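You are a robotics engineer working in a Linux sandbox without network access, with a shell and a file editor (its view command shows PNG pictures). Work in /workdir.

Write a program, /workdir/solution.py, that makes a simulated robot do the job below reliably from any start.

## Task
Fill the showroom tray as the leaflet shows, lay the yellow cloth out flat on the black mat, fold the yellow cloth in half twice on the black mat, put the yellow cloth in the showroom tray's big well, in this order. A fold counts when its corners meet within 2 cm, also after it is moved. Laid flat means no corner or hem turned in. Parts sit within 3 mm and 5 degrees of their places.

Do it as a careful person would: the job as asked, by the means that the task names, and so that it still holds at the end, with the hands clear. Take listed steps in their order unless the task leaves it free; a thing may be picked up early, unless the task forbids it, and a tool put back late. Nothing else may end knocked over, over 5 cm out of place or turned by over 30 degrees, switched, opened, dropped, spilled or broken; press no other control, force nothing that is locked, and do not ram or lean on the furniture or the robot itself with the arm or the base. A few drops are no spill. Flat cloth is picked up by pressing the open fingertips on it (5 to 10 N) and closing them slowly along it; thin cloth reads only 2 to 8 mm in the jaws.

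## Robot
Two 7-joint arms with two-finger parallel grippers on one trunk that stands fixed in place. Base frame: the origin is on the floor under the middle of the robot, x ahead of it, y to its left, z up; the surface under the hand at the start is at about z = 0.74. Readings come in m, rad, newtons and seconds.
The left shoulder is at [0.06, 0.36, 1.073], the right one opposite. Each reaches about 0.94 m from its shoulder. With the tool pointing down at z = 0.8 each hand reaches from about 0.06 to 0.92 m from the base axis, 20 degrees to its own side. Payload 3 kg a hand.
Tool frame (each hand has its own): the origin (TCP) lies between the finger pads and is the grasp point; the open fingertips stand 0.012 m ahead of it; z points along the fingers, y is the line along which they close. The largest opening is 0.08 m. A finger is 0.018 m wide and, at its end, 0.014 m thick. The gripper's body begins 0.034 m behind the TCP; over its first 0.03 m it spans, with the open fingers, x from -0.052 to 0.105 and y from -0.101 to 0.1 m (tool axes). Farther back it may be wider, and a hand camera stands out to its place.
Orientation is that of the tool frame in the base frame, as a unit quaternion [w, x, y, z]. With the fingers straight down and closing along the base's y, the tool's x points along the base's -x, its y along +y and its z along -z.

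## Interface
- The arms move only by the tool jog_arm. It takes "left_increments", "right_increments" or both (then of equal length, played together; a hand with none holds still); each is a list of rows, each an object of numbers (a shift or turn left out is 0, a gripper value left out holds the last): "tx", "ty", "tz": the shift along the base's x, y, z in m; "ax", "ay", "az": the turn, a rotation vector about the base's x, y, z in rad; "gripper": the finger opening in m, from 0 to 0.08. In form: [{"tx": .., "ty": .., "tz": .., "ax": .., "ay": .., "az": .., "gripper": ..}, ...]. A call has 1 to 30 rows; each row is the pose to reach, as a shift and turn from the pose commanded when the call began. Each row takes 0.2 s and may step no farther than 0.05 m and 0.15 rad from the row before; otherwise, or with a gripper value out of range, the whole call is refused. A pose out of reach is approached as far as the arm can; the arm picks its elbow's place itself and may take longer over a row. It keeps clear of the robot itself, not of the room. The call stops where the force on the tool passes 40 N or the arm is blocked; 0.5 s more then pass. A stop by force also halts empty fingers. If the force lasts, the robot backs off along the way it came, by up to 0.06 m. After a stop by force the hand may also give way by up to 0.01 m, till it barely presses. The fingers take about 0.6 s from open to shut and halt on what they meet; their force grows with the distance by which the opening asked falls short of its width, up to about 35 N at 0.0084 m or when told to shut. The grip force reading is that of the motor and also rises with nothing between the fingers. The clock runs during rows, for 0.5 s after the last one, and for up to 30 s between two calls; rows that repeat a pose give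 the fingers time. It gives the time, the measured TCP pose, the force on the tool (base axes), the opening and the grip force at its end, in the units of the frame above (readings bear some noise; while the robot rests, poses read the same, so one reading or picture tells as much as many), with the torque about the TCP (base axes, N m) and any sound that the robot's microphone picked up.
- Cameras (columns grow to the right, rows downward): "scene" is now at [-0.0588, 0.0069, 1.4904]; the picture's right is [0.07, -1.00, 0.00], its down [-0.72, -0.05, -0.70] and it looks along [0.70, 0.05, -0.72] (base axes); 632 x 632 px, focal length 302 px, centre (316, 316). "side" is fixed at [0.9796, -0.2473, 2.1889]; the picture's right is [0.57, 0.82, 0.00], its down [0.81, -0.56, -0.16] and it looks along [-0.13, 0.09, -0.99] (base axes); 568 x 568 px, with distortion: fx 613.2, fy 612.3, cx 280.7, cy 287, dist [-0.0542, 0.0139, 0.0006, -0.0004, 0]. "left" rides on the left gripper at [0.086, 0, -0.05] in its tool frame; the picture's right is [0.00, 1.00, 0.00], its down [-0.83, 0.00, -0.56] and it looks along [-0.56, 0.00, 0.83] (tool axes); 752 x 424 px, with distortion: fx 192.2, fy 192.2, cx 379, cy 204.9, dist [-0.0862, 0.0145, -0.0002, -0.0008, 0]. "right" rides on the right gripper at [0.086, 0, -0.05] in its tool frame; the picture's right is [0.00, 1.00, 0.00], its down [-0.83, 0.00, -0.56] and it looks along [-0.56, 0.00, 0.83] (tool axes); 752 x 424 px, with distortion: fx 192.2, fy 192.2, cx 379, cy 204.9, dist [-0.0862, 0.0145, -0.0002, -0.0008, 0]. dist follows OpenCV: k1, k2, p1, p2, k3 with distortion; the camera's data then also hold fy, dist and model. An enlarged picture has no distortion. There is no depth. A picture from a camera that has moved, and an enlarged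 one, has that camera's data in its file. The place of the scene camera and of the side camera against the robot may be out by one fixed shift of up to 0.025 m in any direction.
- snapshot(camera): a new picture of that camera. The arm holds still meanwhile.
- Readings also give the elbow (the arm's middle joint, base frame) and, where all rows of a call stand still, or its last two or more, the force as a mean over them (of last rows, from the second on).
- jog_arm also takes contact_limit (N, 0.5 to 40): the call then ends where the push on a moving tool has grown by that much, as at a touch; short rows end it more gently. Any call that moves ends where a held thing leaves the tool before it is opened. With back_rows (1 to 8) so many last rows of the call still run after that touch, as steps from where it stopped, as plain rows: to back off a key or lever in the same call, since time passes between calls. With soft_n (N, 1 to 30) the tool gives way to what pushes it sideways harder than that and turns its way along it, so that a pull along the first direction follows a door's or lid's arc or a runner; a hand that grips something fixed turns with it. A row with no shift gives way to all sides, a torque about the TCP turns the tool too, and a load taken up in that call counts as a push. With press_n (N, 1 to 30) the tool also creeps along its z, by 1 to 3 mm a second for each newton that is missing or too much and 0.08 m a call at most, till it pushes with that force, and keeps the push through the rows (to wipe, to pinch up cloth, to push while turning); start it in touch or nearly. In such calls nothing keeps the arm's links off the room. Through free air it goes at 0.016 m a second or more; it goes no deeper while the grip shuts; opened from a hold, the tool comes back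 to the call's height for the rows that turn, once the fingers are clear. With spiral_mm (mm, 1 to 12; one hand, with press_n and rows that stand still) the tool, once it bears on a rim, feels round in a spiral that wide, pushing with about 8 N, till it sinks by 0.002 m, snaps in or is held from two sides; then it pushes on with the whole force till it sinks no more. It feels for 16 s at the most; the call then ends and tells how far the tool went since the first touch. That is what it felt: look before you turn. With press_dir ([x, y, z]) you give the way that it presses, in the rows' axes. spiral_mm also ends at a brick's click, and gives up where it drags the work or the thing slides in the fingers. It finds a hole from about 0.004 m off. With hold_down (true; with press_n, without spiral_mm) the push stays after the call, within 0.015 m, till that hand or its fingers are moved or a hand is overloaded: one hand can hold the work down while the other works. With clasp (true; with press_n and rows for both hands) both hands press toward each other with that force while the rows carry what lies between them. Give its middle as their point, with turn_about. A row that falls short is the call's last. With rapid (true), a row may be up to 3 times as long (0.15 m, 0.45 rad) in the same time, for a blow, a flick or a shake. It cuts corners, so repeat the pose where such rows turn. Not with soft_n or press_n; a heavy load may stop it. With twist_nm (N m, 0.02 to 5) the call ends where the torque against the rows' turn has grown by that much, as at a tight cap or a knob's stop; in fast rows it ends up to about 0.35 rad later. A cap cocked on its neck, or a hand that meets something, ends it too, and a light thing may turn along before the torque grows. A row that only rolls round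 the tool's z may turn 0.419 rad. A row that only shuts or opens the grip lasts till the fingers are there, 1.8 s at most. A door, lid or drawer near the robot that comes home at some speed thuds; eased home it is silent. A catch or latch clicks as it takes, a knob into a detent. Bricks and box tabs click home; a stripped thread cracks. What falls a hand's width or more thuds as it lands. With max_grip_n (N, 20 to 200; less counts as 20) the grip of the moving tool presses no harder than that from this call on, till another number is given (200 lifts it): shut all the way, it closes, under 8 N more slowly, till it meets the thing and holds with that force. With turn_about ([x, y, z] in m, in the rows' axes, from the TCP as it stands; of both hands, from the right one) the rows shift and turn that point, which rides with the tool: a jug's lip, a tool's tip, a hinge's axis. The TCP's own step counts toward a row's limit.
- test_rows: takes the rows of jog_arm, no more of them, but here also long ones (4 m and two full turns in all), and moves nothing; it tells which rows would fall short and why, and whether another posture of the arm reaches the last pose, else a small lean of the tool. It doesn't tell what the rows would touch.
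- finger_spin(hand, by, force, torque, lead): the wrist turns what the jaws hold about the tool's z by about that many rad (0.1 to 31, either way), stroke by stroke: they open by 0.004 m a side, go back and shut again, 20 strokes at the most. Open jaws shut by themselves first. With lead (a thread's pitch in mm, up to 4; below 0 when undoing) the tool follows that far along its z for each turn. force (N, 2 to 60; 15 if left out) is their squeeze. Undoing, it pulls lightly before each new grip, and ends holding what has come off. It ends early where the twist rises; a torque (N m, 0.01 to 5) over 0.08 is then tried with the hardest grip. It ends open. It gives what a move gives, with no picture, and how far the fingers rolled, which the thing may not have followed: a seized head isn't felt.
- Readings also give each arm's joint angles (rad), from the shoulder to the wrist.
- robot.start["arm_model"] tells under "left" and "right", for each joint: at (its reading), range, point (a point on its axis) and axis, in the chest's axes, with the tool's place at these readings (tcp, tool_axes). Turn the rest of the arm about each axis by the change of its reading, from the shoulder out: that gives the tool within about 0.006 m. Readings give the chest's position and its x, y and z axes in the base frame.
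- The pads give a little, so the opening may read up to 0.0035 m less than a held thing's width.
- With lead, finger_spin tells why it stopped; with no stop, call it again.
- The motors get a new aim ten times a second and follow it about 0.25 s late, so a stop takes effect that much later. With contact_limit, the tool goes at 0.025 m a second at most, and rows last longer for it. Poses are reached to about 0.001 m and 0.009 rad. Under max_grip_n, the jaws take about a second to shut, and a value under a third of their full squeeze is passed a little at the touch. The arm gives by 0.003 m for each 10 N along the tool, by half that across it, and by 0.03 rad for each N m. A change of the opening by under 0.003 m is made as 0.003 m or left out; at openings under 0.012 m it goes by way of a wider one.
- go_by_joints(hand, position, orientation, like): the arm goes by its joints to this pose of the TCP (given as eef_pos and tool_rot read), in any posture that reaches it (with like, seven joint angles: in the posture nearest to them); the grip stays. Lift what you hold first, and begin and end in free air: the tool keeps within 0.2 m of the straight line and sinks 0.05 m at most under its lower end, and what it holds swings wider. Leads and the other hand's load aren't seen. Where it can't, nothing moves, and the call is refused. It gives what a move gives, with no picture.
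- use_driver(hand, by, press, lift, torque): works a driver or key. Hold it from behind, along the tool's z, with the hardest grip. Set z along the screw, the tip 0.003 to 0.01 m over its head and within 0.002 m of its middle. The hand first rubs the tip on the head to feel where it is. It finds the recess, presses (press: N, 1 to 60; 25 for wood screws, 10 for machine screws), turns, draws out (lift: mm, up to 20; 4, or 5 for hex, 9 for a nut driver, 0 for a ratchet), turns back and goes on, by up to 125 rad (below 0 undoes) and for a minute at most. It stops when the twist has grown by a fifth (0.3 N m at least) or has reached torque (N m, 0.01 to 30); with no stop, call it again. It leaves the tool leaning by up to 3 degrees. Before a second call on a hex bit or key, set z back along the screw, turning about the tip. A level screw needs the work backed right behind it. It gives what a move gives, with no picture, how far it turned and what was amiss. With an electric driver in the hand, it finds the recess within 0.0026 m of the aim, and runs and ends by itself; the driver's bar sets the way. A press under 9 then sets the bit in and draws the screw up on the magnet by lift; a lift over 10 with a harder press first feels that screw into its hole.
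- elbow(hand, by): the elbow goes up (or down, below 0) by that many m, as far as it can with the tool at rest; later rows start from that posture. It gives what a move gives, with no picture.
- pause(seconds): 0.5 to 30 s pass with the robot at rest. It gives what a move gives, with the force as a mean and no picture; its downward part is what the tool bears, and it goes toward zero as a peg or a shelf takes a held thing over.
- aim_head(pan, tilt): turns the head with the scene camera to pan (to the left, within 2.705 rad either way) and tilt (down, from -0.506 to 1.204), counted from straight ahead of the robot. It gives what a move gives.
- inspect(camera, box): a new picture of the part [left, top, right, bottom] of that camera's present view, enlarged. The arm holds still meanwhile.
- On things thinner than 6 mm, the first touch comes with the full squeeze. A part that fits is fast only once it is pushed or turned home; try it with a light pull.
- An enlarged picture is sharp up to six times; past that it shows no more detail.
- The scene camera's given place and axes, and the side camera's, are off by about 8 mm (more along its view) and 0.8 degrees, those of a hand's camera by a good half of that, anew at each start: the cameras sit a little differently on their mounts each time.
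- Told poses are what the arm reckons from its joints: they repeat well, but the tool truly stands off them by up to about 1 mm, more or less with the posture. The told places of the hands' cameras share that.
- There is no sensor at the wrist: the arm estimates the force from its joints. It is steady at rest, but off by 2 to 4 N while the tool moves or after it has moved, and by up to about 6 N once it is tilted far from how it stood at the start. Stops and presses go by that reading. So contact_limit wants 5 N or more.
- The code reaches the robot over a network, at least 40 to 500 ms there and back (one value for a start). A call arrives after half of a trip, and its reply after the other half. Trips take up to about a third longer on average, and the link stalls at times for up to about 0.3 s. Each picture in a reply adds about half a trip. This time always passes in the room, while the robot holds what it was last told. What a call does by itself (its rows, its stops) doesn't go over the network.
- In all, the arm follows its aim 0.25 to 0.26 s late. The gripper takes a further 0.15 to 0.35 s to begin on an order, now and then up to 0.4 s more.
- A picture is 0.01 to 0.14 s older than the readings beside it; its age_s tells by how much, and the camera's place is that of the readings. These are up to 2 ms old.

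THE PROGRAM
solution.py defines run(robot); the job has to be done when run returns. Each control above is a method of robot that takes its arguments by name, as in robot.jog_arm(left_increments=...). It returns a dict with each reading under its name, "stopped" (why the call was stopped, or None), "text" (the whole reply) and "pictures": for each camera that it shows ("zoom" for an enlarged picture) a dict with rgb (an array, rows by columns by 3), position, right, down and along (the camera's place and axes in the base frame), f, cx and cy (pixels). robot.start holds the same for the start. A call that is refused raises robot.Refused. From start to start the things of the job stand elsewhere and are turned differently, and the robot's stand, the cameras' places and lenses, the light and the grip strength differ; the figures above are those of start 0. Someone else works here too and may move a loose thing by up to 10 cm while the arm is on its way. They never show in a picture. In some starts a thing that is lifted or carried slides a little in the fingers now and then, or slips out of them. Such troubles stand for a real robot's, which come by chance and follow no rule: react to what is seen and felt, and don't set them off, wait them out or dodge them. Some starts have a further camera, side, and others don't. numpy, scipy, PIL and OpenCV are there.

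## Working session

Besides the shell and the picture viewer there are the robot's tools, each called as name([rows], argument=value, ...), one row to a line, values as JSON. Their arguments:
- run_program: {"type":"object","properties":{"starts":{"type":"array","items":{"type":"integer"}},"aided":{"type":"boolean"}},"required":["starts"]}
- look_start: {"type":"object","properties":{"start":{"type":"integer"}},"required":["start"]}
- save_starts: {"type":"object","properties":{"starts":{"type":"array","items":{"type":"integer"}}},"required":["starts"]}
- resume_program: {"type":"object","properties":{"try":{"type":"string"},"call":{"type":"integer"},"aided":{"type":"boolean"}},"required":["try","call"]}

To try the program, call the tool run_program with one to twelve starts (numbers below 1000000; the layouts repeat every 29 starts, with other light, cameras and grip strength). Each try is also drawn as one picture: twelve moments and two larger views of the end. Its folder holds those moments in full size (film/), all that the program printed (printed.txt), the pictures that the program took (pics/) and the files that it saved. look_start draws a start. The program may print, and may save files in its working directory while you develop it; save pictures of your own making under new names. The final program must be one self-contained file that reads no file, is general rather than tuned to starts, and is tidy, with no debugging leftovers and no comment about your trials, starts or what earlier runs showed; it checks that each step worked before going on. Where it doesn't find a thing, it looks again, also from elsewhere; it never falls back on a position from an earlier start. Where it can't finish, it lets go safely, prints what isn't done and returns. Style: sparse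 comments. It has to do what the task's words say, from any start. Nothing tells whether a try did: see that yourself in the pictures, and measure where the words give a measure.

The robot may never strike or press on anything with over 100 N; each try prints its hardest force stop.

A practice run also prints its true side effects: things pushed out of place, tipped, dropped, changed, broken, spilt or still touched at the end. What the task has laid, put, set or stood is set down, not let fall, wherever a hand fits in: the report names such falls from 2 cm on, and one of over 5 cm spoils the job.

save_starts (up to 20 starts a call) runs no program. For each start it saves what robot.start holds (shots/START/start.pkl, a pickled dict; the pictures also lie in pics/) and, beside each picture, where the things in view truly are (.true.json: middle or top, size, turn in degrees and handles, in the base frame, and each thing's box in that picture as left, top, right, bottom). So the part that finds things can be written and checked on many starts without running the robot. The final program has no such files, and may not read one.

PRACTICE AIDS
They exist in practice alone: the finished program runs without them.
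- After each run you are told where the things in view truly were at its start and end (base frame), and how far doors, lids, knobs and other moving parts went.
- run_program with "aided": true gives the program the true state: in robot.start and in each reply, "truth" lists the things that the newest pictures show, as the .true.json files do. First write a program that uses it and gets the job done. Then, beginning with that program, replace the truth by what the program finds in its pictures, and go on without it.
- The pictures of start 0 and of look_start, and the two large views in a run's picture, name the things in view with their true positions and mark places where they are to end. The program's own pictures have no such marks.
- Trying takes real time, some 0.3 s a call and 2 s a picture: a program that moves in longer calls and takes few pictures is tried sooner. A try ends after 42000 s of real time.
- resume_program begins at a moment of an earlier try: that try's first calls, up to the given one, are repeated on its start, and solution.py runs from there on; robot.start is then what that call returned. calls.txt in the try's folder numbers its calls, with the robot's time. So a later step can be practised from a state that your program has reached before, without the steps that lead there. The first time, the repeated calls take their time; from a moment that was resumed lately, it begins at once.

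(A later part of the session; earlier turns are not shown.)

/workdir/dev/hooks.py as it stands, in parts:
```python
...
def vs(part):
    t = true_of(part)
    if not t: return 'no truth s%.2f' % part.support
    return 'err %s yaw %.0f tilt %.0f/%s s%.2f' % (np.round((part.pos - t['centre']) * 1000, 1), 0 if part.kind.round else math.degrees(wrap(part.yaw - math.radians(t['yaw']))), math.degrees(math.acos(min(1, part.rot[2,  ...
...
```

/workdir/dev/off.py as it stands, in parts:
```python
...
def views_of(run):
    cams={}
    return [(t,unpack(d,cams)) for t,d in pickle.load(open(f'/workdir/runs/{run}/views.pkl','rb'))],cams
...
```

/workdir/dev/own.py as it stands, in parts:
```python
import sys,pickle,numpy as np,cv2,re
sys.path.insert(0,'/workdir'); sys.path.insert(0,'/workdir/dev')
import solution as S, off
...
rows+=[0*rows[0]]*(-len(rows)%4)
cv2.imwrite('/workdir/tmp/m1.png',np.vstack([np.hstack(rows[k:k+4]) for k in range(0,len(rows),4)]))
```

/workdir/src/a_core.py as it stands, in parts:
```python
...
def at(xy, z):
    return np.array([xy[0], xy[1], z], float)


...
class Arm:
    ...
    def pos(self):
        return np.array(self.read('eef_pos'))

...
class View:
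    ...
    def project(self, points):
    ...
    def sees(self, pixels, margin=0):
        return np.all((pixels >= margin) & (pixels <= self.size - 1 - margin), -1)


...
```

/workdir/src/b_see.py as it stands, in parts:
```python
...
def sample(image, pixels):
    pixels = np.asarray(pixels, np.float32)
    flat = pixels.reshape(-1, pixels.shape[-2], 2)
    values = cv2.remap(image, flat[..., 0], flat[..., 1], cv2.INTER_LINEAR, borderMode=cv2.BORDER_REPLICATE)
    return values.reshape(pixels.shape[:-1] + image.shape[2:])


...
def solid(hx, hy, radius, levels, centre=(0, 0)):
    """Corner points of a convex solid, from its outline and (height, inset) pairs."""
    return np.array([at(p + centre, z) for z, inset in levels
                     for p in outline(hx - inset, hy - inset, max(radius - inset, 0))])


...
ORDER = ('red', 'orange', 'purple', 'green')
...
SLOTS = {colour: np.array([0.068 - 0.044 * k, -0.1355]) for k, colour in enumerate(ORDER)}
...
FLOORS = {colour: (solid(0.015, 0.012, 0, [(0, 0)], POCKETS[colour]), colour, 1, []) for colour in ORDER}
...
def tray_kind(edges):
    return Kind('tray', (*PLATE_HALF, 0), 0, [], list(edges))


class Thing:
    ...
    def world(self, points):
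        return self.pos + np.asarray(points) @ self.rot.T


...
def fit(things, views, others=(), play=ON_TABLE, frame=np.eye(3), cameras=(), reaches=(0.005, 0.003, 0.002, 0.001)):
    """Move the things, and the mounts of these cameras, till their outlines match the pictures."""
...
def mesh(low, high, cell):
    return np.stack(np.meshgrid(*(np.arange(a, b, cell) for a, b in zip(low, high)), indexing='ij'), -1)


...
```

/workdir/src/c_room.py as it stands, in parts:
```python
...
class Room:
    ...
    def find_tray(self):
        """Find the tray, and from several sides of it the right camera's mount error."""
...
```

```bash
cd /workdir && grep -v "check\|Traceback\|File \|^    \w\|stopped in row\|lowered" runs/048_start117/log.txt | cut -c1-200 | sed -n 30,85p; cat > /tmp/v.py <<'EOF'
import sys; sys.path.insert(0,'/workdir/dev')
from off import *
ims=[]
for run,ts in (('048_start126',(510,560,567,575,580)),('048_start139',(484,488,492)),('048_start117',(1110,1114,1118,1122))):
    V,c=views_of(run)
    for t in ts:
        tag,v=min(V,key=lambda v:abs(int(v[0].split('@')[1])-t))
        print(run,tag,[(x['name'],x['centre'],x['yaw'],x.get('tilt')) for x in v.things if 'pack' in x['name'] and x.get('tilt',0)>3])
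        im=v.rgb[...,::-1].copy(); cv2.putText(im,run[-3:]+tag[-5:],(5,30),0,1,(0,0,255),2); k=375/max(im.shape[:2]); im=cv2.resize(im,None,fx=k,fy=k)[:375,:375]; ims.append(cv2.copyMakeBorder(im,0,375-im.shape[0],0,375-im.shape[1],0))
cv2.imwrite('/workdir/tmp/m1.png',np.vstack([np.hstack(ims[k:k+4]) for k in range(0,12,4)]))
EOF
python3 /tmp/v.py
```

```text
351   down: [0.8 0.4] err [ 0.6 -0.3  1.2] yaw 0 tilt 0/0 s0.81 true-goal [ 0.1 -0.1 -1.2] -90.0
351 MOVE right orange strap pack [ 0.8637 -0.1315] yaw 0.0 pitch 0.35 0.35 -> [ 0.6381 -0.2307  0.8007 -0.    ]
378 MOVE right orange strap pack [ 0.7978 -0.1589] yaw 0.0 pitch 0.0 0.0 -> [ 0.6381 -0.2307  0.8007 -0.    ]
392   hand: shift [ 0.9  0.2 -0.8] err [ 1.4 -0.1  0.5] yaw 0 tilt 0/1 s0.81 w 0.0215 TRUE slide [-1. -0.  0.]
399   down: [0.7 0.5] err [ 0.7 -0.1  0.7] yaw 1 tilt 0/0 s0.85 true-goal [-0.1 -0.3 -0.7] 0.0
399 MOVE right purple watch head [ 0.8714 -0.0679] yaw -0.3 pitch 0.65 0.65 -> [ 0.8348 -0.0765  0.7609  0.    ]
412   hand: shift [-0.5  0.3 -0.2] err [-0.3 -0.1  0.3] yaw 1 tilt 1/1 s0.80 w 0.038 TRUE slide [-0. -0. -0.]
419   down: [0.5 0.1] err [0.2 0.1 1.2] yaw 1 tilt 0/0 s0.87 true-goal [ 0.  -0.5 -1.2] -1.0
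419 MOVE right purple watch head [ 0.8392 -0.0769] yaw -0.0 pitch 0.35 0.35 -> [ 0.7705 -0.2917  0.7683 -1.5645]
435   hand: shift [-5.5 -0.5 18.2] err [-0.4 -1.   3.5] yaw 0 tilt 0/0 s0.62 w 0.038 TRUE slide [  1.  -0. -22.]
439   down: [0.7 0.3] err [0.2 0.2 1.2] yaw 1 tilt 0/0 s0.68 true-goal [ 0.5 -0.1 -1.2] -90.0
439 MOVE right red strap pack [0.5383 0.065 ] yaw -3.2 pitch 0.0 0.0 -> [ 0.7073 -0.4208  0.8007 -3.1353]
464   hand: shift [ 0.4 -0.5 -0.3] err [0.5 0.4 0.2] yaw 180 tilt 0/1 s0.73 w 0.0373 TRUE slide [-1. -1.  0.]
477   down: [0.9 0.7] err [ 1.7 -0.1  0.7] yaw 1 tilt 0/0 s0.78 true-goal [-2.3  0.8 -0.7] -90.0
481   TRAY seen-old [1.5 0.6 0. ] yaw 0.0062 0.0063 s0.82 seen-true [ 2.  -0.1  0.7]
481 MOVE right green strap pack [ 0.6414 -0.3401] yaw -2.1 pitch 0.0 0.0 -> [ 0.5768 -0.421   0.8007 -1.5646]
495   hand: shift [ 0.6 -0.6  0.5] err [ 0.7 -0.7  0. ] yaw 180 tilt 0/0 s0.65 w 0.0215 TRUE slide [-0.  0. -1.]
537 MOVE right purple strap pack [0.5902 0.0615] yaw -2.8 pitch 0.0 0.0 -> [ 0.6208 -0.4207  0.8007 -1.5646]
559   hand: shift [ 1.   0.2 -0.1] err [ 0.4 -0.3  0.6] yaw -180 tilt 0/0 s0.71 w 0.0215 TRUE slide [-1. -1. -0.]
587   hand: shift [ 0.2  0.4 -0.1] err [0.7 0.1 0.9] yaw 180 tilt 0/0 s0.78 w 0.0215 TRUE slide [-1.  0. -1.]
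594   down: [0.6 0.4] err [0.7 0.2 0.7] yaw -180 tilt 0/0 s0.85 true-goal [-1.2  0.1 -0.7] -161.0
598   TRAY seen-old [-1.  -0.2  0. ] yaw 0.0082 0.0062 s0.75 seen-true [ 1.  -0.3  0.7]
598 MOVE right purple strap pack [0.5907 0.0622] yaw -2.8 pitch 0.0 0.0 -> [ 0.6208 -0.4207  0.8007 -1.5646]
619   hand: shift [0.4 0.1 0.3] err [ 0.4 -0.5  0.5] yaw -180 tilt 0/0 s0.70 w 0.0215 TRUE slide [-0.  0. -1.]
646   hand: shift [-0.2 -0.3 -0.1] err [0.5 0.8 0.3] yaw 180 tilt 1/0 s0.79 w 0.0215 TRUE slide [-0. -1. -0.]
654   down: [0.5 0.1] err [0.7 0.7 0.7] yaw -180 tilt 0/0 s0.85 true-goal [-0.6 -0.2 -0.7] -161.0
658   TRAY seen-old [-1.  -0.6  0. ] yaw 0.0091 0.0062 s0.76 seen-true [ 1.  -0.7  0.7]
658 MOVE right purple strap pack [0.5907 0.0627] yaw -2.8 pitch 0.0 0.0 -> [ 0.6202 -0.4214  0.8007 -1.5617]
680   hand: shift [-0.1 -0.2  0.6] err [ 0.3 -0.9  0.1] yaw -180 tilt 0/0 s0.69 w 0.0215 TRUE slide [-0.  1. -1.]
708   hand: shift [-0.3  0.4 -0.4] err [0.9 0.3 0.3] yaw -180 tilt 0/0 s0.81 w 0.0215 TRUE slide [-1.  0.  0.]
716   down: [0.2 0.2] err [0.3 0.6 0.7] yaw -180 tilt 0/0 s0.85 true-goal [-0.5 -0.5 -0.7] -161.0
720   TRAY seen-old [0.1 0.2 0. ] yaw 0.0087 0.0091 s0.76 seen-true [ 1.1 -0.5  0.7]
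720 MOVE right purple strap pack [0.5903 0.0626] yaw -2.8 pitch 0.0 0.0 -> [ 0.6202 -0.4214  0.8007 -1.5617]
742   hand: shift [0.5 0.1 0.2] err [ 0.5 -0.5  0.6] yaw -180 tilt 0/0 s0.69 w 0.0215 TRUE slide [-1.  0. -1.]
769   hand: shift [-0.4  0.3 -0.8] err [ 1.1  0.3 -0.1] yaw -180 tilt 0/0 s0.80 w 0.0215 TRUE slide [-1.  0.  1.]
777   down: [0.2 0.5] err [0.2 0.3 0.7] yaw -179 tilt 0/0 s0.85 true-goal [-0.2 -0.4 -0.7] -161.0
781   TRAY seen-old [0.1 0.1 0. ] yaw 0.0094 0.0091 s0.76 seen-true [ 1.2 -0.6  0.7]
781 MOVE right purple strap pack [0.5902 0.0623] yaw -2.8 pitch 0.0 0.0 -> [ 0.6202 -0.4214  0.8007 -1.5617]
802   hand: shift [0.3 0.3 0.1] err [ 0.8 -0.2  0. ] yaw -180 tilt 0/1 s0.70 w 0.0215 TRUE slide [-1. -0. -0.]
830   hand: shift [-0.1  0.1 -0.2] err [0.8 0.  0.6] yaw -180 tilt 0/0 s0.81 w 0.0215 TRUE slide [-1.  0. -0.]
838   down: [0.6 0.9] err [0.3 0.7 0.7] yaw -179 tilt 0/0 s0.85 true-goal [-0.2 -0.1 -0.7] -160.0
842   TRAY seen-old [ 0. -0.  0.] yaw 0.0091 0.0091 s0.76 seen-true [ 1.  -0.7  0.7]
842 MOVE right purple strap pack [0.5903 0.0627] yaw -2.8 pitch 0.0 0.0 -> [ 0.6202 -0.4214  0.8007 -1.5617]
863   hand: shift [0.7 0.1 1.1] err [ 0.6 -0.8  0.9] yaw 180 tilt 0/0 s0.71 w 0.0215 TRUE slide [-1.  0. -2.]
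892   hand: shift [ 0.3  0.6 -0.9] err [ 0.8 -0.2  0.2] yaw 180 tilt 1/0 s0.78 w 0.0215 TRUE slide [-1.  1.  1.]
900   down: [0.6 0.4] err [0.7 0.9 0.7] yaw -180 tilt 0/0 s0.85 true-goal [-1.3 -0.8 -0.7] -159.0
904   TRAY seen-old [0.1 0.4 0. ] yaw 0.0088 0.0091 s0.76 seen-true [ 1.1 -0.2  0.7]
904 MOVE right purple strap pack [0.5897 0.0629] yaw -2.8 pitch 0.0 0.0 -> [ 0.6202 -0.4214  0.8007 -1.5617]
924 MOVE right purple strap pack [0.5898 0.062 ] yaw -2.8 pitch 0.0 0.0 -> [ 0.6202 -0.4214  0.8007 -1.5617]
946   hand: shift [0.4 0.2 0.1] err [ 0.3 -0.1  0.7] yaw 180 tilt 0/0 s0.71 w 0.0215 TRUE slide [-0. -0. -1.]
973   hand: shift [-1.1 -0.  -0.9] err [0.6 0.7 0.3] yaw 180 tilt 0/0 s0.81 w 0.0215 TRUE slide [ 0. -0.  1.]
981   down: [0.6 0.2] err [0.8 0.1 0.7] yaw -179 tilt 0/0 s0.85 true-goal [-0.1  0.1 -0.7] -160.0
985   TRAY seen-old [0.3 0.3 0. ] yaw 0.0092 0.0091 s0.76 seen-true [ 1.3 -0.4  0.7]
985 MOVE right purple strap pack [0.5898 0.0621] yaw -2.8 pitch 0.0 0.0 -> [ 0.6202 -0.4214  0.8007 -1.5617]
1012 MOVE right purple strap pack [ 0.5927 -0.3088] yaw -3.3 pitch 0.0 0.0 -> [ 0.6202 -0.4214  0.8007 -3.1325]
1027   hand: shift [-0.3 -0.4  0.6] err [ 0.9 -0.1 -0.1] yaw -180 tilt 1/1 s0.83 w 0.0373 TRUE slide [-1. -0. -1.]
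048_start126 close_view/lower@510 [('red strap pack', [0.706, -0.366, 0.797], 90.0, 16)]
048_start126 close_view/lower@560 [('red strap pack', [0.704, -0.34, 0.8], 90.0, 60)]
048_start126 close_view/make@567 [('red strap pack', [0.716, -0.297, 0.776], 64.0, 63)]
048_start126 look_down/look_over@576 [('red strap pack', [0.716, -0.297, 0.776], 64.0, 63)]
048_start126 look_down/look_over@581 [('red strap pack', [0.716, -0.297, 0.776], 64.0, 63)]
048_start139 look_down/look_over@485 [('orange strap pack', [0.676, -0.343, 0.777], -8.0, 97)]
048_start139 look_down/look_over@487 [('orange strap pack', [0.676, -0.343, 0.777], -8.0, 97)]
048_start139 look_down/look_over@492 [('orange strap pack', [0.676, -0.343, 0.777], -8.0, 97)]
048_start117 look_down/look_over@1110 [('green strap pack', [0.647, -0.396, 0.773], -94.0, 90)]
048_start117 look_down/look_over@1112 [('green strap pack', [0.647, -0.396, 0.773], -94.0, 90)]
048_start117 look_down/look_over@1118 [('green strap pack', [0.647, -0.396, 0.773], -94.0, 90)]
048_start117 look_down/look_over@1121 [('green strap pack', [0.647, -0.396, 0.773], -94.0, 90)]
```

View /workdir/tmp/m1.png

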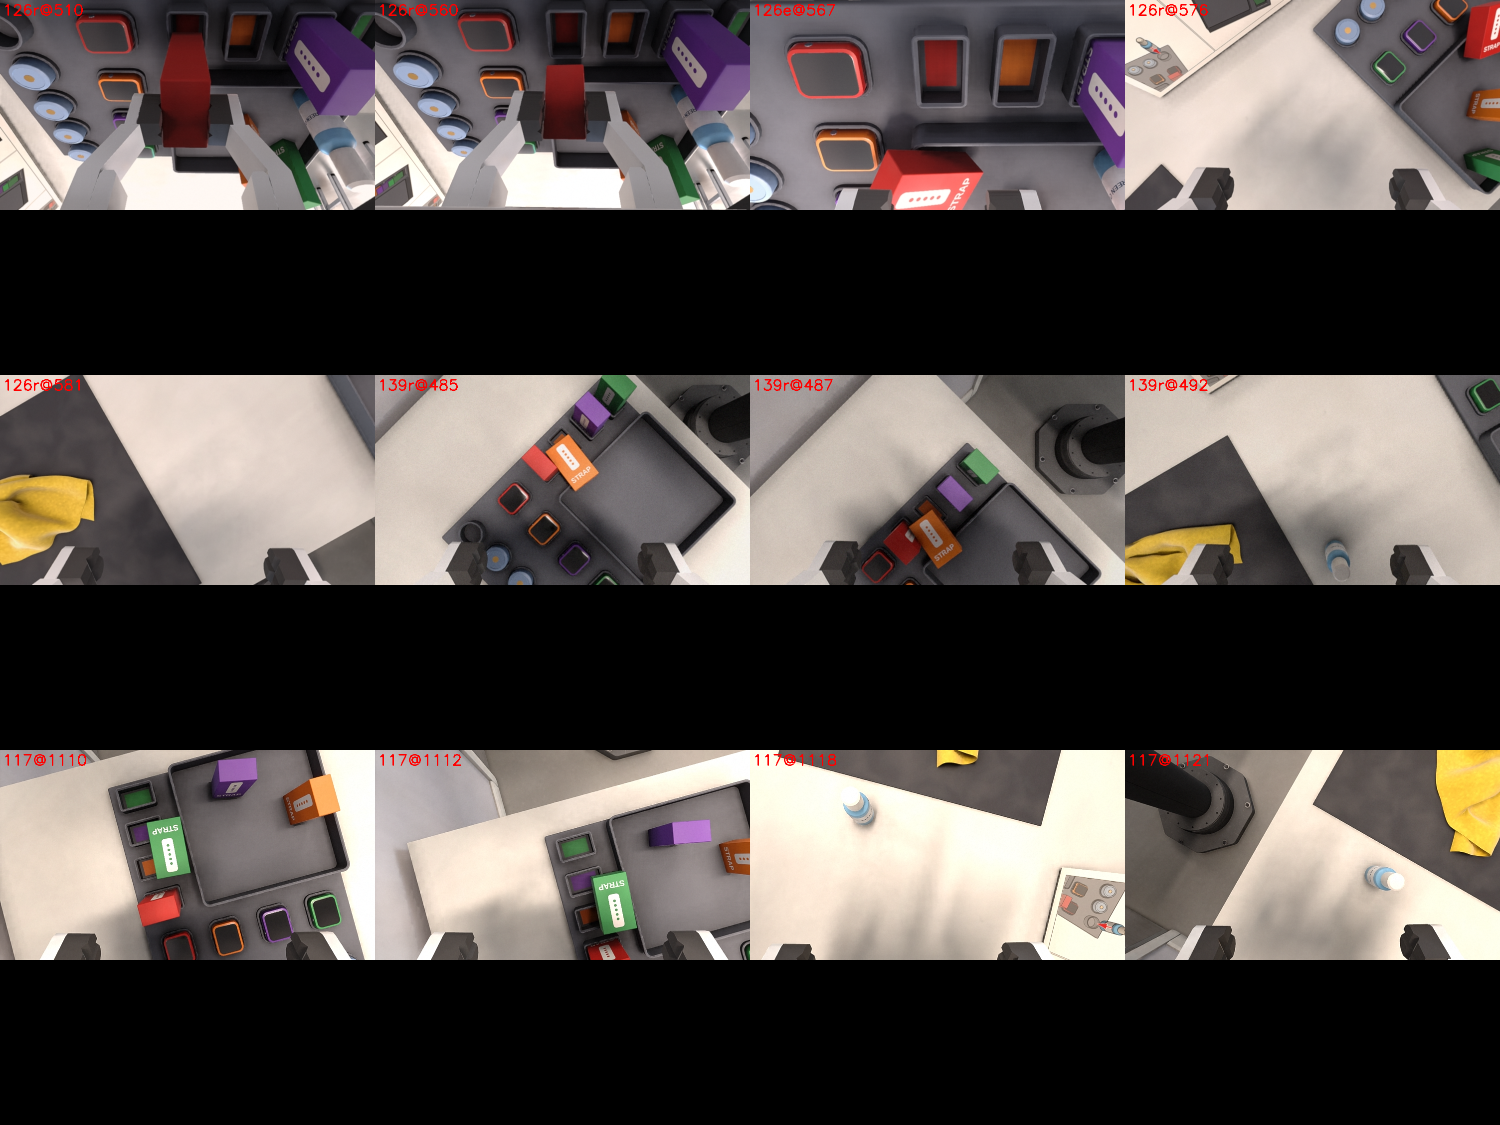

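```bash
cd /workdir && awk '/^481 MOVE/,/^559/' runs/048_start117/log.txt | cut -c1-220; cat > /tmp/v.py <<'EOF'
import sys; sys.path.insert(0,'/workdir/dev')
from off import *
V,c=views_of('048_start117')
for tag,v in V:
    t=int(tag.split('@')[1])
    if 480<t<560: print(tag,[(x['name'],x['centre'],x['yaw'],x.get('tilt')) for x in v.things if 'green strap' in x['name']])
EOF
python3 /tmp/v.py; grep -l "left the tool" runs/*/log.txt | wc -l; grep -c "" runs/04[0-8]*/log.txt | head -0; grep -H "carry failed.*\(pack\|head\|charger\|bottle\)" runs/*/log.txt | cut -c1-160
```

```text
481 MOVE right green strap pack [ 0.6414 -0.3401] yaw -2.1 pitch 0.0 0.0 -> [ 0.5768 -0.421   0.8007 -1.5646]
495   hand: shift [ 0.6 -0.6  0.5] err [ 0.7 -0.7  0. ] yaw 180 tilt 0/0 s0.65 w 0.0215 TRUE slide [-0.  0. -1.]
   [498.4] stopped in row 4 (right hand): the force on the tool changed by as much as was asked; the commanded pose now lies on the row's line, as far along as the tool got
498   lowered green strap pack [-0.0003  0.0003  0.0137] [-1.3, 1.4, 2.4]
   [502.0] stopped in row 3 (right hand): the force on the tool changed by as much as was asked; the commanded pose now lies on the row's line, as far along as the tool got
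502   lowered green strap pack [ 0.0001 -0.0002  0.0139] [-1.5, 0.3, 1.9]
   [505.6] stopped in row 3 (right hand): the force on the tool changed by as much as was asked; the commanded pose now lies on the row's line, as far along as the tool got
506   lowered green strap pack [ 0.0005 -0.0002  0.0141] [0.9, -0.5, 1.6]
   [509.3] stopped in row 4 (right hand): the force on the tool changed by as much as was asked; the commanded pose now lies on the row's line, as far along as the tool got
509   lowered green strap pack [ 0.0001 -0.0005  0.014 ] [0.1, -0.2, 2.3]
   [513.0] stopped in row 4 (right hand): the force on the tool changed by as much as was asked; the commanded pose now lies on the row's line, as far along as the tool got
513   lowered green strap pack [0.0003 0.0006 0.0127] [0.3, -1.6, 0.3]
   [516.7] stopped in row 3 (right hand): the force on the tool changed by as much as was asked; the commanded pose now lies on the row's line, as far along as the tool got
517   lowered green strap pack [ 0.0005 -0.      0.0142] [-1.4, -1.2, -0.4]
   [520.5] stopped in row 4 (right hand): the force on the tool changed by as much as was asked; the commanded pose now lies on the row's line, as far along as the tool got
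520   lowered green strap pack [0.0001 0.0003 0.014 ] [-0.2, -0.3, 3.2]
   [523.9] stopped in row 7 (right hand): the held thing left the tool; the commanded pose is now the measured one
524   carry failed green strap pack 0.0 stopped in row 7 (right hand): the held thing left the tool; the commanded pose is now the measured one
537 MOVE right purple strap pack [0.5902 0.0615] yaw -2.8 pitch 0.0 0.0 -> [ 0.6208 -0.4207  0.8007 -1.5646]
559   hand: shift [ 1.   0.2 -0.1] err [ 0.4 -0.3  0.6] yaw -180 tilt 0/0 s0.71 w 0.0215 TRUE slide [-1. -1. -0.]
look_down/follow_tray@481 [('green strap pack', [0.638, -0.341, 0.78], -120.0, 0)]
strays/take@486 [('green strap pack', [0.638, -0.341, 0.78], -120.0, 0)]
close_view/take@486 [('green strap pack', [0.638, -0.341, 0.78], -120.0, 0)]
close_view/lower@495 [('green strap pack', [0.576, -0.421, 0.811], -90.0, 0)]
look_down/look_over@530 [('green strap pack', [0.621, -0.398, 0.773], -96.0, 90)]
look_down/look_over@532 [('green strap pack', [0.621, -0.398, 0.773], -96.0, 90)]
look_down/look_over@535 [('green strap pack', [0.621, -0.398, 0.773], -96.0, 90)]
look_down/look_over@537 [('green strap pack', [0.621, -0.398, 0.773], -96.0, 90)]
strays/take@542 [('green strap pack', [0.621, -0.398, 0.773], -96.0, 90)]
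close_view/take@542 [('green strap pack', [0.621, -0.398, 0.773], -96.0, 90)]
close_view/lower@559 [('green strap pack', [0.621, -0.398, 0.773], -96.0, 90)]
20
runs/018_start65/log.txt:140   carry failed red strap pack 0.0312 stopped in row 4 (right hand): the held thing left the tool; the commanded pose is now the mea
runs/018_start68/log.txt:174   carry failed orange strap pack 0.0192 stopped in row 5 (right hand): the held thing left the tool; the commanded pose is now the 
runs/019_start73/log.txt:255   carry failed orange watch head 0.0 stopped in row 4 (right hand): the held thing left the tool; the commanded pose is now the mea
runs/019_start89/log.txt:330   carry failed red strap pack 0.0313 stopped in row 9 (right hand): the held thing left the tool; the commanded pose is now the mea
runs/045_start100/log.txt:251   carry failed bottle 0.0 stopped in row 4 (right hand): the held thing left the tool; the commanded pose is now the measured one
runs/045_start102/log.txt:314   carry failed red watch head 0.0146 stopped in row 8 (right hand): the held thing left the tool; the commanded pose is now the me
runs/045_start103/log.txt:362   carry failed purple watch head 0.0261 stopped in row 6 (right hand): the held thing left the tool; the commanded pose is now the
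runs/045_start105/log.txt:312   carry failed orange watch head 0.0143 stopped in row 3 (right hand): the held thing left the tool; the commanded pose is now the
runs/048_start116/log.txt:509   carry failed bottle 0.0182 None
runs/048_start117/log.txt:202   carry failed charger 0.004 stopped in row 12 (right hand): the held thing left the tool; the commanded pose is now the measured 
runs/048_start117/log.txt:371   carry failed orange strap pack 0.0056 stopped in row 9 (right hand): the held thing left the tool; the commanded pose is now the
runs/048_start117/log.txt:524   carry failed green strap pack 0.0 stopped in row 7 (right hand): the held thing left the tool; the commanded pose is now the mea
runs/048_start117/log.txt:915   carry failed purple strap pack 0.0079 stopped in row 5 (right hand): the held thing left the tool; the commanded pose is now the
runs/048_start117/log.txt:1005   carry failed purple strap pack 0.0139 stopped in row 5 (right hand): the held thing left the tool; the commanded pose is now th
runs/048_start122/log.txt:145   carry failed charger 0.0 stopped in row 8 (right hand): the held thing left the tool; the commanded pose is now the measured one
runs/048_start122/log.txt:215   carry failed charger 0.0224 stopped in row 4 (right hand): the held thing left the tool; the commanded pose is now the measured 
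runs/048_start126/log.txt:155   carry failed charger 0.007 stopped in row 8 (right hand): the held thing left the tool; the commanded pose is now the measured o
runs/048_start139/log.txt:223   carry failed charger 0.0 stopped in row 9 (right hand): the held thing left the tool; the commanded pose is now the measured one
runs/048_start139/log.txt:479   carry failed orange strap pack 0.0 stopped in row 8 (right hand): the held thing left the tool; the commanded pose is now the me
```

```bash
cd /workdir && python3 - <<'EOF'
import glob,re,collections
st=collections.defaultdict(list)
for f in sorted(glob.glob('runs/04[5-8]_*/log.txt')+glob.glob('runs/01[89]_*/log.txt')):
    cur=None; seq=[]
    for l in open(f):
        if ' hand: shift' in l or 'MOVE' in l:
            if seq: st[seq[0][0].split()[-1]].append((f[5:-8],[round(z*1000) for _,z in seq]))
            seq=[]
        m=re.match(r'\d+ +lowered (.*?) \[(.*?)\]',l)
        if m: seq.append((m[1],float(m[2].split()[2])))
    if seq: st[seq[0][0].split()[-1]].append((f[5:-8],[round(z*1000) for _,z in seq]))
for k,v in st.items():
    print(k,len(v),collections.Counter(len(s) for _,s in v))
    print('   ',[(r,s) for r,s in v if len(s)>1 and s[0]<30][:40])
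EOF
grep -h "TRAY seen" runs/04[5-8]_*/log.txt | grep -v "^[5-9].. \|^1... " | cut -c1-120 | head -40; ls runs | tail -40 | tr '\n' ' '
```

```text
charger 115 Counter({1: 114, 7: 1})
    [('045_start105', [4, 4, 7, 7, 6, 8, 8])]
pack 193 Counter({1: 153, 7: 18, 2: 16, 3: 6})
    [('019_start70', [14, 13, 14, 14, 13, 14, 14]), ('019_start70', [12, 1]), ('019_start70', [13, 1]), ('019_start70', [13, 1]), ('019_start73', [12, 12, 13, 13, 14, 14, 14]), ('045_start104', [12, 14, 12, 14, 14, 14, 14]), ('045_start105', [14, 13, 0]), ('048_start116', [14, 0]), ('048_start116', [13, 13, 0]), ('048_start117', [12, 1]), ('048_start117', [14, 14, 14, 14, 13, 14, 14]), ('048_start118', [12, 14, 0]), ('048_start118', [14, 0]), ('048_start118', [14, 14, 13, 14, 13, 14, 14]), ('048_start118', [14, 14, 12, 14, 12, 14, 13]), ('048_start118', [14, 14, 0]), ('048_start118', [14, 14, 0]), ('048_start118', [14, 14, 1]), ('048_start119', [13, 0]), ('048_start119', [14, 0]), ('048_start119', [13, 0]), ('048_start119', [12, 0]), ('048_start123', [13, 0]), ('048_start123', [12, 0]), ('048_start126', [21, 20, 21, 21, 20, 19, 20]), ('048_start131', [12, 1]), ('048_start132', [12, 1]), ('048_start132', [12, 1]), ('048_start141', [13, 13, 12, 13, 13, 13, 11]), ('048_start141', [12, 2]), ('048_start141', [13, 13, 13, 13, 13, 13, 0])]
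head 124 Counter({1: 117, 7: 4, 2: 2, 5: 1})
    [('019_start62', [4, 6, 4, 4, 4, 4, 4]), ('019_start62', [12, 12, 4, 7, 8, 11, 5]), ('019_start73', [3, 5, 7, 4, 3, 7, 7]), ('019_start73', [5, 2]), ('045_start105', [8, 4, 7, 7, 7, 6, 7]), ('048_start117', [3, 3, 3, 4, 1]), ('048_start132', [5, 2])]
bottle 32 Counter({1: 31, 2: 1})
    [('048_start118', [11, 0])]
255   TRAY seen-old [ 0.5 -0.7  0. ] yaw 0.001 -0.0016 s0.86 seen-true [ 0.6 -0.7  0.2]
458   TRAY seen-old [ 0.1 -0.6  0. ] yaw 0.006 0.0009 s0.68 seen-true [0.5 0.2 0.7]
306   TRAY seen-old [0.4 0.1 0. ] yaw 0.0086 0.0063 s0.83 seen-true [ 0.9 -0.6  0.7]
481   TRAY seen-old [1.5 0.6 0. ] yaw 0.0062 0.0063 s0.82 seen-true [ 2.  -0.1  0.7]
487   TRAY seen-old [ 0.3  0.1 -0. ] yaw 0.007 0.0071 s0.69 seen-true [-0.1 -0.8  0.2]
458   TRAY seen-old [ 0.8 -0.4  0. ] yaw 0.0076 0.0035 s0.45 seen-true [ 0.9 -1.2  0.3]
492   TRAY seen-old [-0.5  0.1  0. ] yaw 0.0061 0.0076 s0.51 seen-true [ 0.4 -1.1  0.3]
431   TRAY seen-old [ 0.7 -0.1  0. ] yaw 0.0005 0.0023 s0.77 seen-true [ 1.4 -0.6  0.3]
369   TRAY seen-old [0.9 0.2 0. ] yaw 0.0046 0.0034 s0.75 seen-true [ 0.5  0.4 -0.3]
477   TRAY seen-old [ 0.4 -0.   0. ] yaw 0.0054 0.0033 s0.62 seen-true [ 0.2 -0.7  0.5]
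027_start70 028_start70 029_start70 030_start75 031_start75 032_start75 033_start75 034_start75 035_start75 036_start75 037_start75 038_start75 039_start75 040_start75 041_start75 042_start75 043_start75 044_start75 045_start100 045_start101 045_start102 045_start103 045_start104 045_start105 046_start101 047_start102 048_start116 048_start117 048_start118 048_start119 048_start122 048_start123 048_start125 048_start126 048_start131 048_start132 048_start139 048_start141 049_start125 050_start125 
```

```bash
cd /workdir && python3 - <<'EOF'
import glob,re,collections,numpy as np
F=np.array([(0, 0), (2.2, 0), (-2.2, 0), (0, 1.8), (0, -1.8), (4.4, 0), (-4.4, 0)])
for f in sorted(glob.glob('runs/04[5-8]_*/log.txt')+glob.glob('runs/019_*/log.txt')):
    out=[];mv=None
    for l in open(f):
        m=re.match(r'\d+ MOVE \w+ (\w+) strap pack .* pitch (\S+) \S+ -> \[(.*)\]',l)
        if m:
            g=list(map(float,m[3].split())); mv=dict(c=m[1],g=g,z=[],p=m[2],w=None,n=0); out.append(mv)
        elif 'MOVE' in l: mv=None
        elif mv and 'hand: shift' in l:
            mv['n']+=1
            if mv['n']==1: mv['w']=float(re.search(r'w (\S+)',l)[1]); mv['sh']=re.search(r'shift (\[.*?\])',l)[1]
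        elif mv and 'lowered' in l and mv['n']==1: mv['z'].append(round(1000*float(re.search(r'\[(.*?)\]',l)[1].split()[2])))
        elif mv and 'down:' in l: mv['tg']=re.search(r'true-goal (\[.*?\]|\w+)',l)[1]
    ys=[o['g'][1] for o in out if o['z']]
    if not ys: continue
    y0=min(ys)
    print(f[5:-8],' | '.join('%s y%d w%d %s%s'%(o['c'][0],round(np.degrees(o['g'][3])/90),o['w']*1000,'ok' if len(o['z'])==1 else o['z'], '' if len(o['z'])==1 else o.get('tg')) for o in out if o['z'] and o['g'][1]<y0+0.01 and o['z'][0]<30))
EOF
```

```text
045_start100 r y-1 w0 ok | g y-1 w-180000 ok | p y0 w180000 ok | o y-2 w1000 ok
045_start101 r y-3 w-180000 ok | g y-1 w180000 ok | p y-2 w1000 ok | o y-2 w0 ok
045_start102 g y-3 w1000 ok | r y-1 w180000 ok | p y-2 w0 ok | o y0 w0 ok
045_start103 r y-2 w0 ok
045_start104 g y-1 w-180000 ok | r y-3 w-180000 ok | p y-2 w-180000 ok | o y-2 w0 [12, 14, 12, 14, 14, 14, 14][ 0.6  0.  -0.3] | o y-2 w0 ok
045_start105 r y-3 w180000 ok | p y-1 w0 ok | g y-2 w0 ok | o y-2 w0 [14, 13, 0][ 0.1 -0.5 -0.2]
048_start116 r y-3 w179000 ok | g y-3 w180000 [14, 0][-0.6 -0.2 -0.7] | o y-2 w180000 ok | p y-2 w180000 [13, 13, 0][-1.6 -0.3 -0.7]
048_start117 r y-2 w180000 [12, 1][-2.3  0.8 -0.7] | g y-1 w180000 [14, 14, 14, 14, 13, 14, 14]None
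048_start118 r y-1 w-180000 [12, 14, 0][ 0.5  1.9 -0.2] | g y-3 w180000 [14, 0][-0.5  1.8 -0.2] | g y-1 w0 [14, 14, 13, 14, 13, 14, 14][-0.1  0.1 -0.2] | g y-1 w-1000 [14, 14, 12, 14, 12, 14, 13][ 0.1  0.  -0.2] | g y-1 w0 [14, 14, 0][-0.7  2.2 -0.2] | p y0 w1000 [14, 14, 0][-1.7  0.7 -0.2] | o y0 w-180000 [14, 14, 1][-1.7  0.3 -0.2]
048_start119 r y-3 w-180000 [13, 0][-0.6  2.1 -0.3] | p y-2 w180000 [14, 0][-1.9  0.8 -0.3] | g y-2 w-180000 [13, 0][-2.9  1.2 -0.3] | o y-2 w0 [12, 0][-1.9  1.5 -0.3]
048_start122 o y-1 w180000 ok | g y-1 w0 ok | p y-2 w180000 ok | r y0 w0 ok
048_start123 r y-3 w-180000 ok | o y-2 w-180000 [13, 0][-0.3  0.  -0. ] | g y-1 w180000 ok | p y-2 w-180000 [12, 0][-0.3  0.2 -0. ]
048_start125 o y-3 w180000 ok | r y-2 w180000 ok | g y-1 w0 ok | p y0 w180000 ok
048_start126 p y-1 w180000 ok | r y-1 w0 [21, 20, 21, 21, 20, 19, 20][6.7 4.  0.1] | r y-1 w-1000 ok
048_start131 p y-1 w-180000 ok | r y-2 w180000 ok | g y-2 w0 [12, 1][-2.   0.2 -0.3] | o y0 w0 ok
048_start132 g y-1 w-180000 ok | o y-2 w0 ok | r y-2 w0 [12, 1][-1.   0.1  0.3] | p y-2 w-180000 [12, 1][-1.   0.4  0.3]
048_start139 r y-3 w0 ok | p y-1 w0 ok | g y0 w-180000 ok
048_start141 p y-1 w-179000 ok | o y-2 w-180000 [13, 13, 12, 13, 13, 13, 11][-0.9  0.5 -0.5] | o y-2 w-180000 ok | g y-2 w0 [12, 2][-0.3  0.4 -0.5] | r y-2 w0 [13, 13, 13, 13, 13, 13, 0][-0.3  0.9 -0.5]
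```

```bash
cd /workdir && cat > /tmp/v.py <<'EOF'
import sys; sys.path.insert(0,'/workdir/dev')
from off import *
V,c=views_of('048_start119')
print([t for t,v in V[:14]])
ims=[]
for tag,v in V[:8]+[x for x in V if 'follow' in x[0]][:1]:
    v.camera.mount,v.camera.gain=V[20][1].saved
    w=[x for x in V[3][1].things if 'well' in x['name']][0]['top']
    g=mesh(np.array(w[:2])+[-0.095,-0.175],np.array(w[:2])+[0.165,-0.095],0.00035)[::-1,::-1].transpose(1,0,2)
    px=v.project(np.dstack([g,np.full(g.shape[:2],0.748)]))
    im=(sample(v.rgb,px)*v.sees(px)[...,None])[...,::-1].astype(np.uint8).copy(); cv2.putText(im,str(np.round(v.eye-w,2)),(5,20),0,.6,(0,255,255),1); ims.append(im)
ims=ims[1:]
cv2.imwrite('/workdir/tmp/m1.png',np.vstack([np.hstack(ims[k:k+2]) for k in range(0,8,2)]))
EOF
python3 /tmp/v.py
```

```text
['find_tray/fill_tray@4', 'find_tray/fill_tray@23', 'find_tray/fill_tray@28', 'find_tray/fill_tray@32', 'find_tray/fill_tray@36', 'find_leaflet/fill_tray@44', 'find_leaflet/fill_tray@46', 'look_down/look_over@50', 'look_down/look_over@52', 'look_down/look_over@55', 'look_down/look_over@57', 'look_down/look_over@59', 'look_down/look_over@63', 'look_down/look_over@65']
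```

View /workdir/tmp/m1.png

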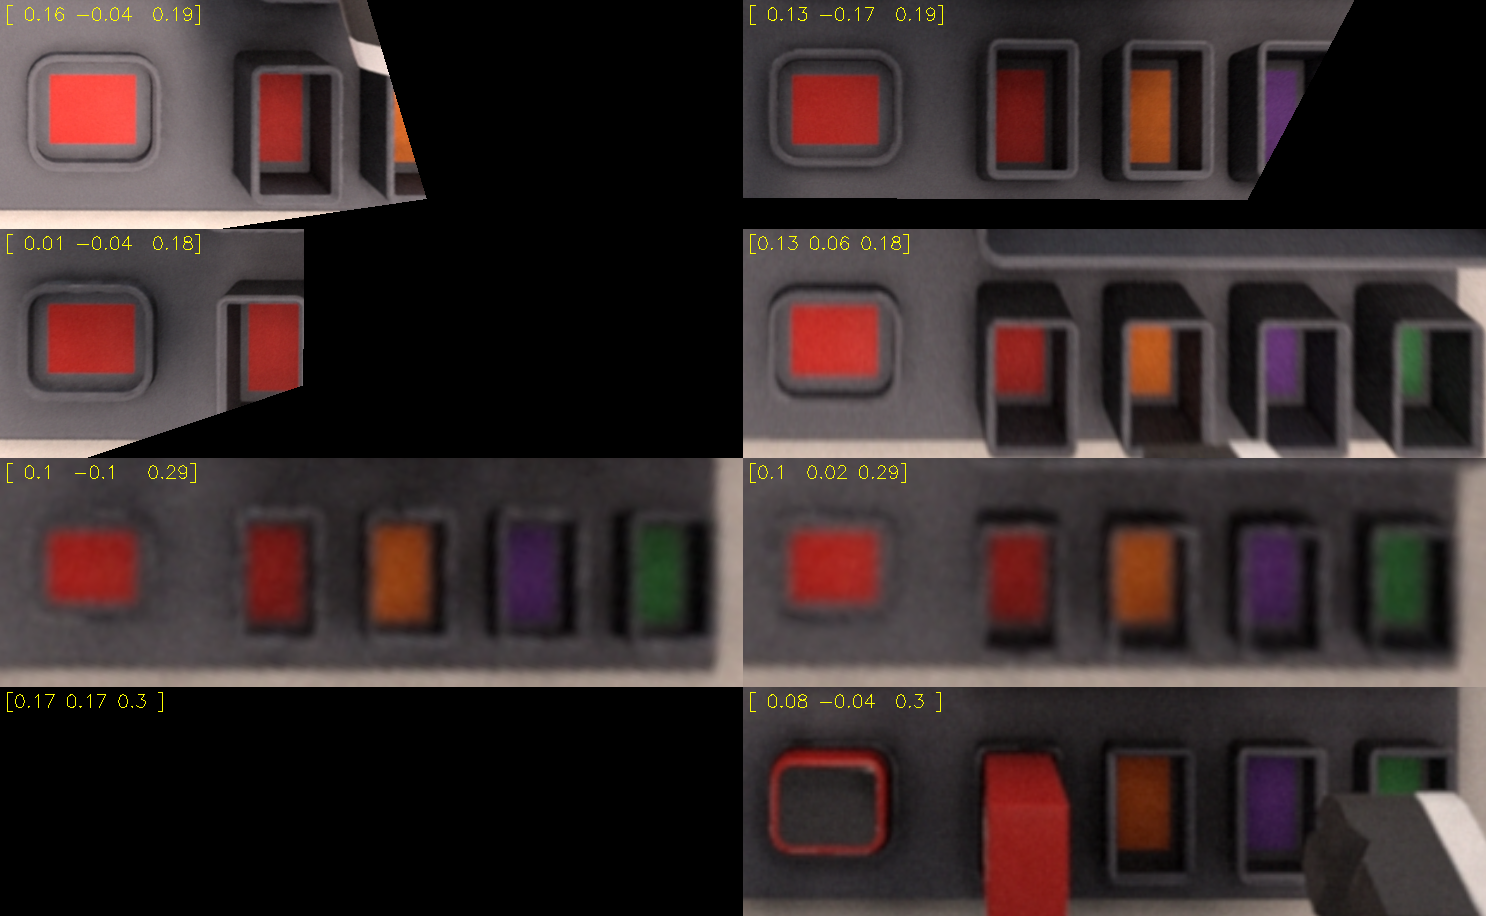

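```bash
cd /workdir && cat dev/m_fall.py dev/m_tray.py dev/addbase.py dev/callat.py dev/r.sh dev/b.sh; cat > /tmp/v.py <<'EOF'
import sys; sys.path.insert(0,'/workdir/dev')
from off import *
def label(colour,h):
    c=SLOTS[colour]
    covers=[solid(*half,0,[(0,0),(0.014,0)],c+s*np.array(o)) for s in (1,-1) for half,o in (((0.0015,0.023),(0.0135,0)),((0.015,0.0015),(0,0.0215)))]
    return (solid(*h,0,[(0,0)],c),colour,1,covers)
for h in (None,(0.0096,0.016),(0.009,0.016),(0.010,0.0165)):
  R=[]
  for run in sorted(glob.glob('runs/04[58]_*')):
    V,c=views_of(run[5:]); vs=[v for t,v in V if t.startswith('find_tray')]; cam=vs[0].camera; cam.mount,cam.gain=np.zeros(6),vs[-1].saved[1]
    w=np.array([x for x in vs[-1].things if 'well' in x['name']][0]['top'])
    t=find_tray(vs[0],0.74,tray_kind(FLOORS.values())); t.pos[2]=0.7484
    if h: t.kind=tray_kind(list(FLOORS.values())+[label(c,h) for c in ORDER])
    fit([t],vs,cameras=[cam],reaches=(0.012, 0.012, 0.008, 0.005, 0.003, 0.002, 0.001, 0.001))
    R.append(np.r_[(t.world(at([0,-0.1355],0))-w-[0,-0.1355,0])[:2]*1000,(t.world([0.132,-0.04,0])-w-[0.132,-0.04,0])[:2]*1000,t.yaw*1000,t.support])
  R=np.array(R); print(h,'mean',R.mean(0).round(2),'sd',R.std(0).round(2))
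  if h in (None,(0.0096,0.016)): print(R.round(1).T)
EOF
python3 /tmp/v.py
```

```text
def job(robot):
    room = Room(Rig(robot)); arm = room.rig.right
    room.find_tray(); room.find_leaflet()
    print('missing', room.survey(STOCK), robot.t)
    room.calibrate(); room.find_mat()
    F = Filler(room); done = []
    for kind in (PACK, BOTTLE):
        best = None
        for p in [p for p in room.parts if p.kind is kind]:
            for a in (p.yaw + np.array([1, 3]) * QUARTER if kind is PACK else SIXTHS):
                d = along(a); s = arm.unwrap(np.r_[p.pos[:2] - 0.045 * d, p.pos[2] + kind.half[2] + 0.002, arm.azimuth(p.pos) - 1.0, 0, 0])
                land = p.pos[:2] + 0.05 * d
                m = min(norm(o.pos[:2] - land) for o in room.parts + done if o is not p)
                if arm.slack(s) > 0.04 and room.gap(arm, s, 0.0)[0] > 0.003 and land[0] > room.tray.pos[0] - 0.06 and room.off_tray(land) > 0.04 and (not best or m > best[0]): best = (m, p, s, d)
        if not best: continue
        _, p, s, d = best
        room.travel(arm, level(s, 0.86), 0.0); arm.go(s); arm.go(s + np.r_[0.05 * d, 0, 0, 0, 0], speed=0.06); arm.go(level(arm.pose, 0.88))
        F.refind([p]); print('fell', [(str(q), q.fallen, q.rot[:, 2], vs(q)) for q in room.parts if q.kind is kind and q.colour == p.colour])
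    for _ in range(7):
        if not any(p.fallen for p in room.parts): return 'STOOD'
        move = F.next_move(F.steps[0]); room.park(room.rig.other(move.arm)); note('move', move); F.make(move)
def run(robot): guarded(robot, job)

def job(robot):
    room = Room(Rig(robot))
    room.find_tray(); print('tray', room.tray.pos, room.tray.yaw, room.tray.support, room.rig.right.camera.mount * 1000, robot.t)
    room.find_leaflet(); print('leaflet', room.leaflet, robot.t)
    print('missing', room.survey(STOCK), robot.t)
    room.calibrate(); print('mounts', room.rig.left.camera.mount * 1000, room.rig.head.mount * 1000, robot.t)
    room.find_mat(); print('mat', room.mat.pos, room.mat.yaw, room.mat.support)
    Filler(room).fill()
    print('FILLED')
def run(robot): guarded(robot, job)
import pickle,glob,json,numpy as np
exec(open('/workdir/dev/bases_data.py').read())
for f in glob.glob('/workdir/runs/*/base.pkl'):
    s=int(f.split('start')[1].split('/')[0]); b=pickle.load(open(f,'rb'))
    BASES[s]=json.loads(json.dumps(b,default=lambda a:np.asarray(a).tolist()))
open('/workdir/dev/bases_data.py','w').write('\nBASES = '+repr(BASES)+'\n'); print(list(BASES))
import sys,re
for spec in sys.argv[1:]:
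    run,t=spec.split(':'); L=open(f'/workdir/runs/{run}/calls.txt').read().split('\n')
    print(run,*[l[:60] for l in L if (m:=re.search(r'(\d+\.?\d*) s',l)) and abs(float(m.group(1))-float(t))<2.5],sep='\n   ')
#!/bin/bash
cd /workdir; date; r=$(ls -d runs/* | tail -1); echo $r; grep -v 'as much as was asked' $r/log.txt | cut -c1-200; tail -n 1 $r/calls.txt; cp $r/sheet.png tmp/m1.png
#!/bin/bash
# cloth part of the logs of the last batch
cd /workdir; date; n=${1:-$(ls runs | tail -1 | cut -c1-3)}
for r in runs/${n}_*; do echo "=== $r $(grep -c MOVE $r/log.txt) moves"; if grep -q 'TRAY FILLED' $r/log.txt; then sed -n '/TRAY FILLED/,$p' $r/log.txt; else tail -n 12 $r/log.txt; fi | grep -v 'as much as was asked\|^  File\|^    \|Traceback\| > spread' | cut -c1-170; done
None mean [ 0.26 -0.06  0.1   0.16  1.67  0.98] sd [0.41 0.51 0.34 0.31 2.61 0.01]
[[ 0.  -0.3  0.4  0.   0.  -0.1  0.6  1.3  0.5  0.6  0.1  0.2  0.4  0.   1.  -0.  -0.3  0.4]
 [ 0.2  0.2 -0.   0.1 -0.3  0.1  0.8 -0.7 -0.9 -0.8  0.7 -0.6  0.3  0.5 -0.5  0.3  0.3 -0.7]
 [-0.  -0.4  0.2  0.1 -0.3  0.   0.5  0.7 -0.2  0.2  0.2 -0.2  0.5  0.2  0.7 -0.3 -0.2  0. ]
 [ 0.2  0.3  0.3  0.   0.1 -0.1  0.9  0.1  0.1 -0.4  0.6 -0.   0.1  0.3 -0.2  0.7  0.1 -0.2]
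 [ 0.4  0.6  2.7 -0.5  2.9 -1.6  0.8  6.1  7.2  3.5 -0.8  4.2 -1.1 -1.7  2.5  3.1 -1.4  3.4]
 [ 1.   1.   1.   1.   1.   1.   1.   1.   1.   1.   1.   1.   1.   1.   1.   1.   1.   1. ]]
(0.0096, 0.016) mean [ 0.35 -0.15  0.1   0.19  2.58  0.98] sd [0.41 0.47 0.34 0.32 2.47 0.01]
[[ 0.2 -0.2  0.4 -0.1  0.1  0.   0.8  1.4  0.5  0.6  0.3  0.3  0.5  0.2  1.  -0.  -0.2  0.3]
 [-0.1 -0.  -0.   0.2 -0.4 -0.1  0.6 -0.8 -0.9 -0.9  0.5 -0.6  0.2  0.4 -0.5  0.3  0.1 -0.6]
 [-0.  -0.4  0.2  0.1 -0.3  0.   0.5  0.7 -0.2  0.2  0.2 -0.2  0.5  0.2  0.7 -0.3 -0.2  0. ]
 [ 0.2  0.3  0.3  0.   0.1 -0.1  0.9  0.2  0.1 -0.3  0.6  0.   0.2  0.3 -0.2  0.7  0.1 -0.2]
 [ 2.5  2.4  2.8 -1.5  3.6 -0.   2.7  7.4  8.   4.4  1.1  4.8  0.  -0.5  2.2  3.3  0.2  3. ]
 [ 1.   1.   1.   1.   1.   1.   1.   1.   1.   1.   1.   1.   1.   1.   1.   1.   1.   1. ]]
(0.009, 0.016) mean [0.15 0.09 0.08 0.18 0.68 0.98] sd [0.4  0.42 0.34 0.31 2.2  0.01]
(0.01, 0.0165) mean [ 0.44 -0.23  0.12  0.2   3.29  0.96] sd [0.42 0.48 0.33 0.31 2.48 0.01]
```

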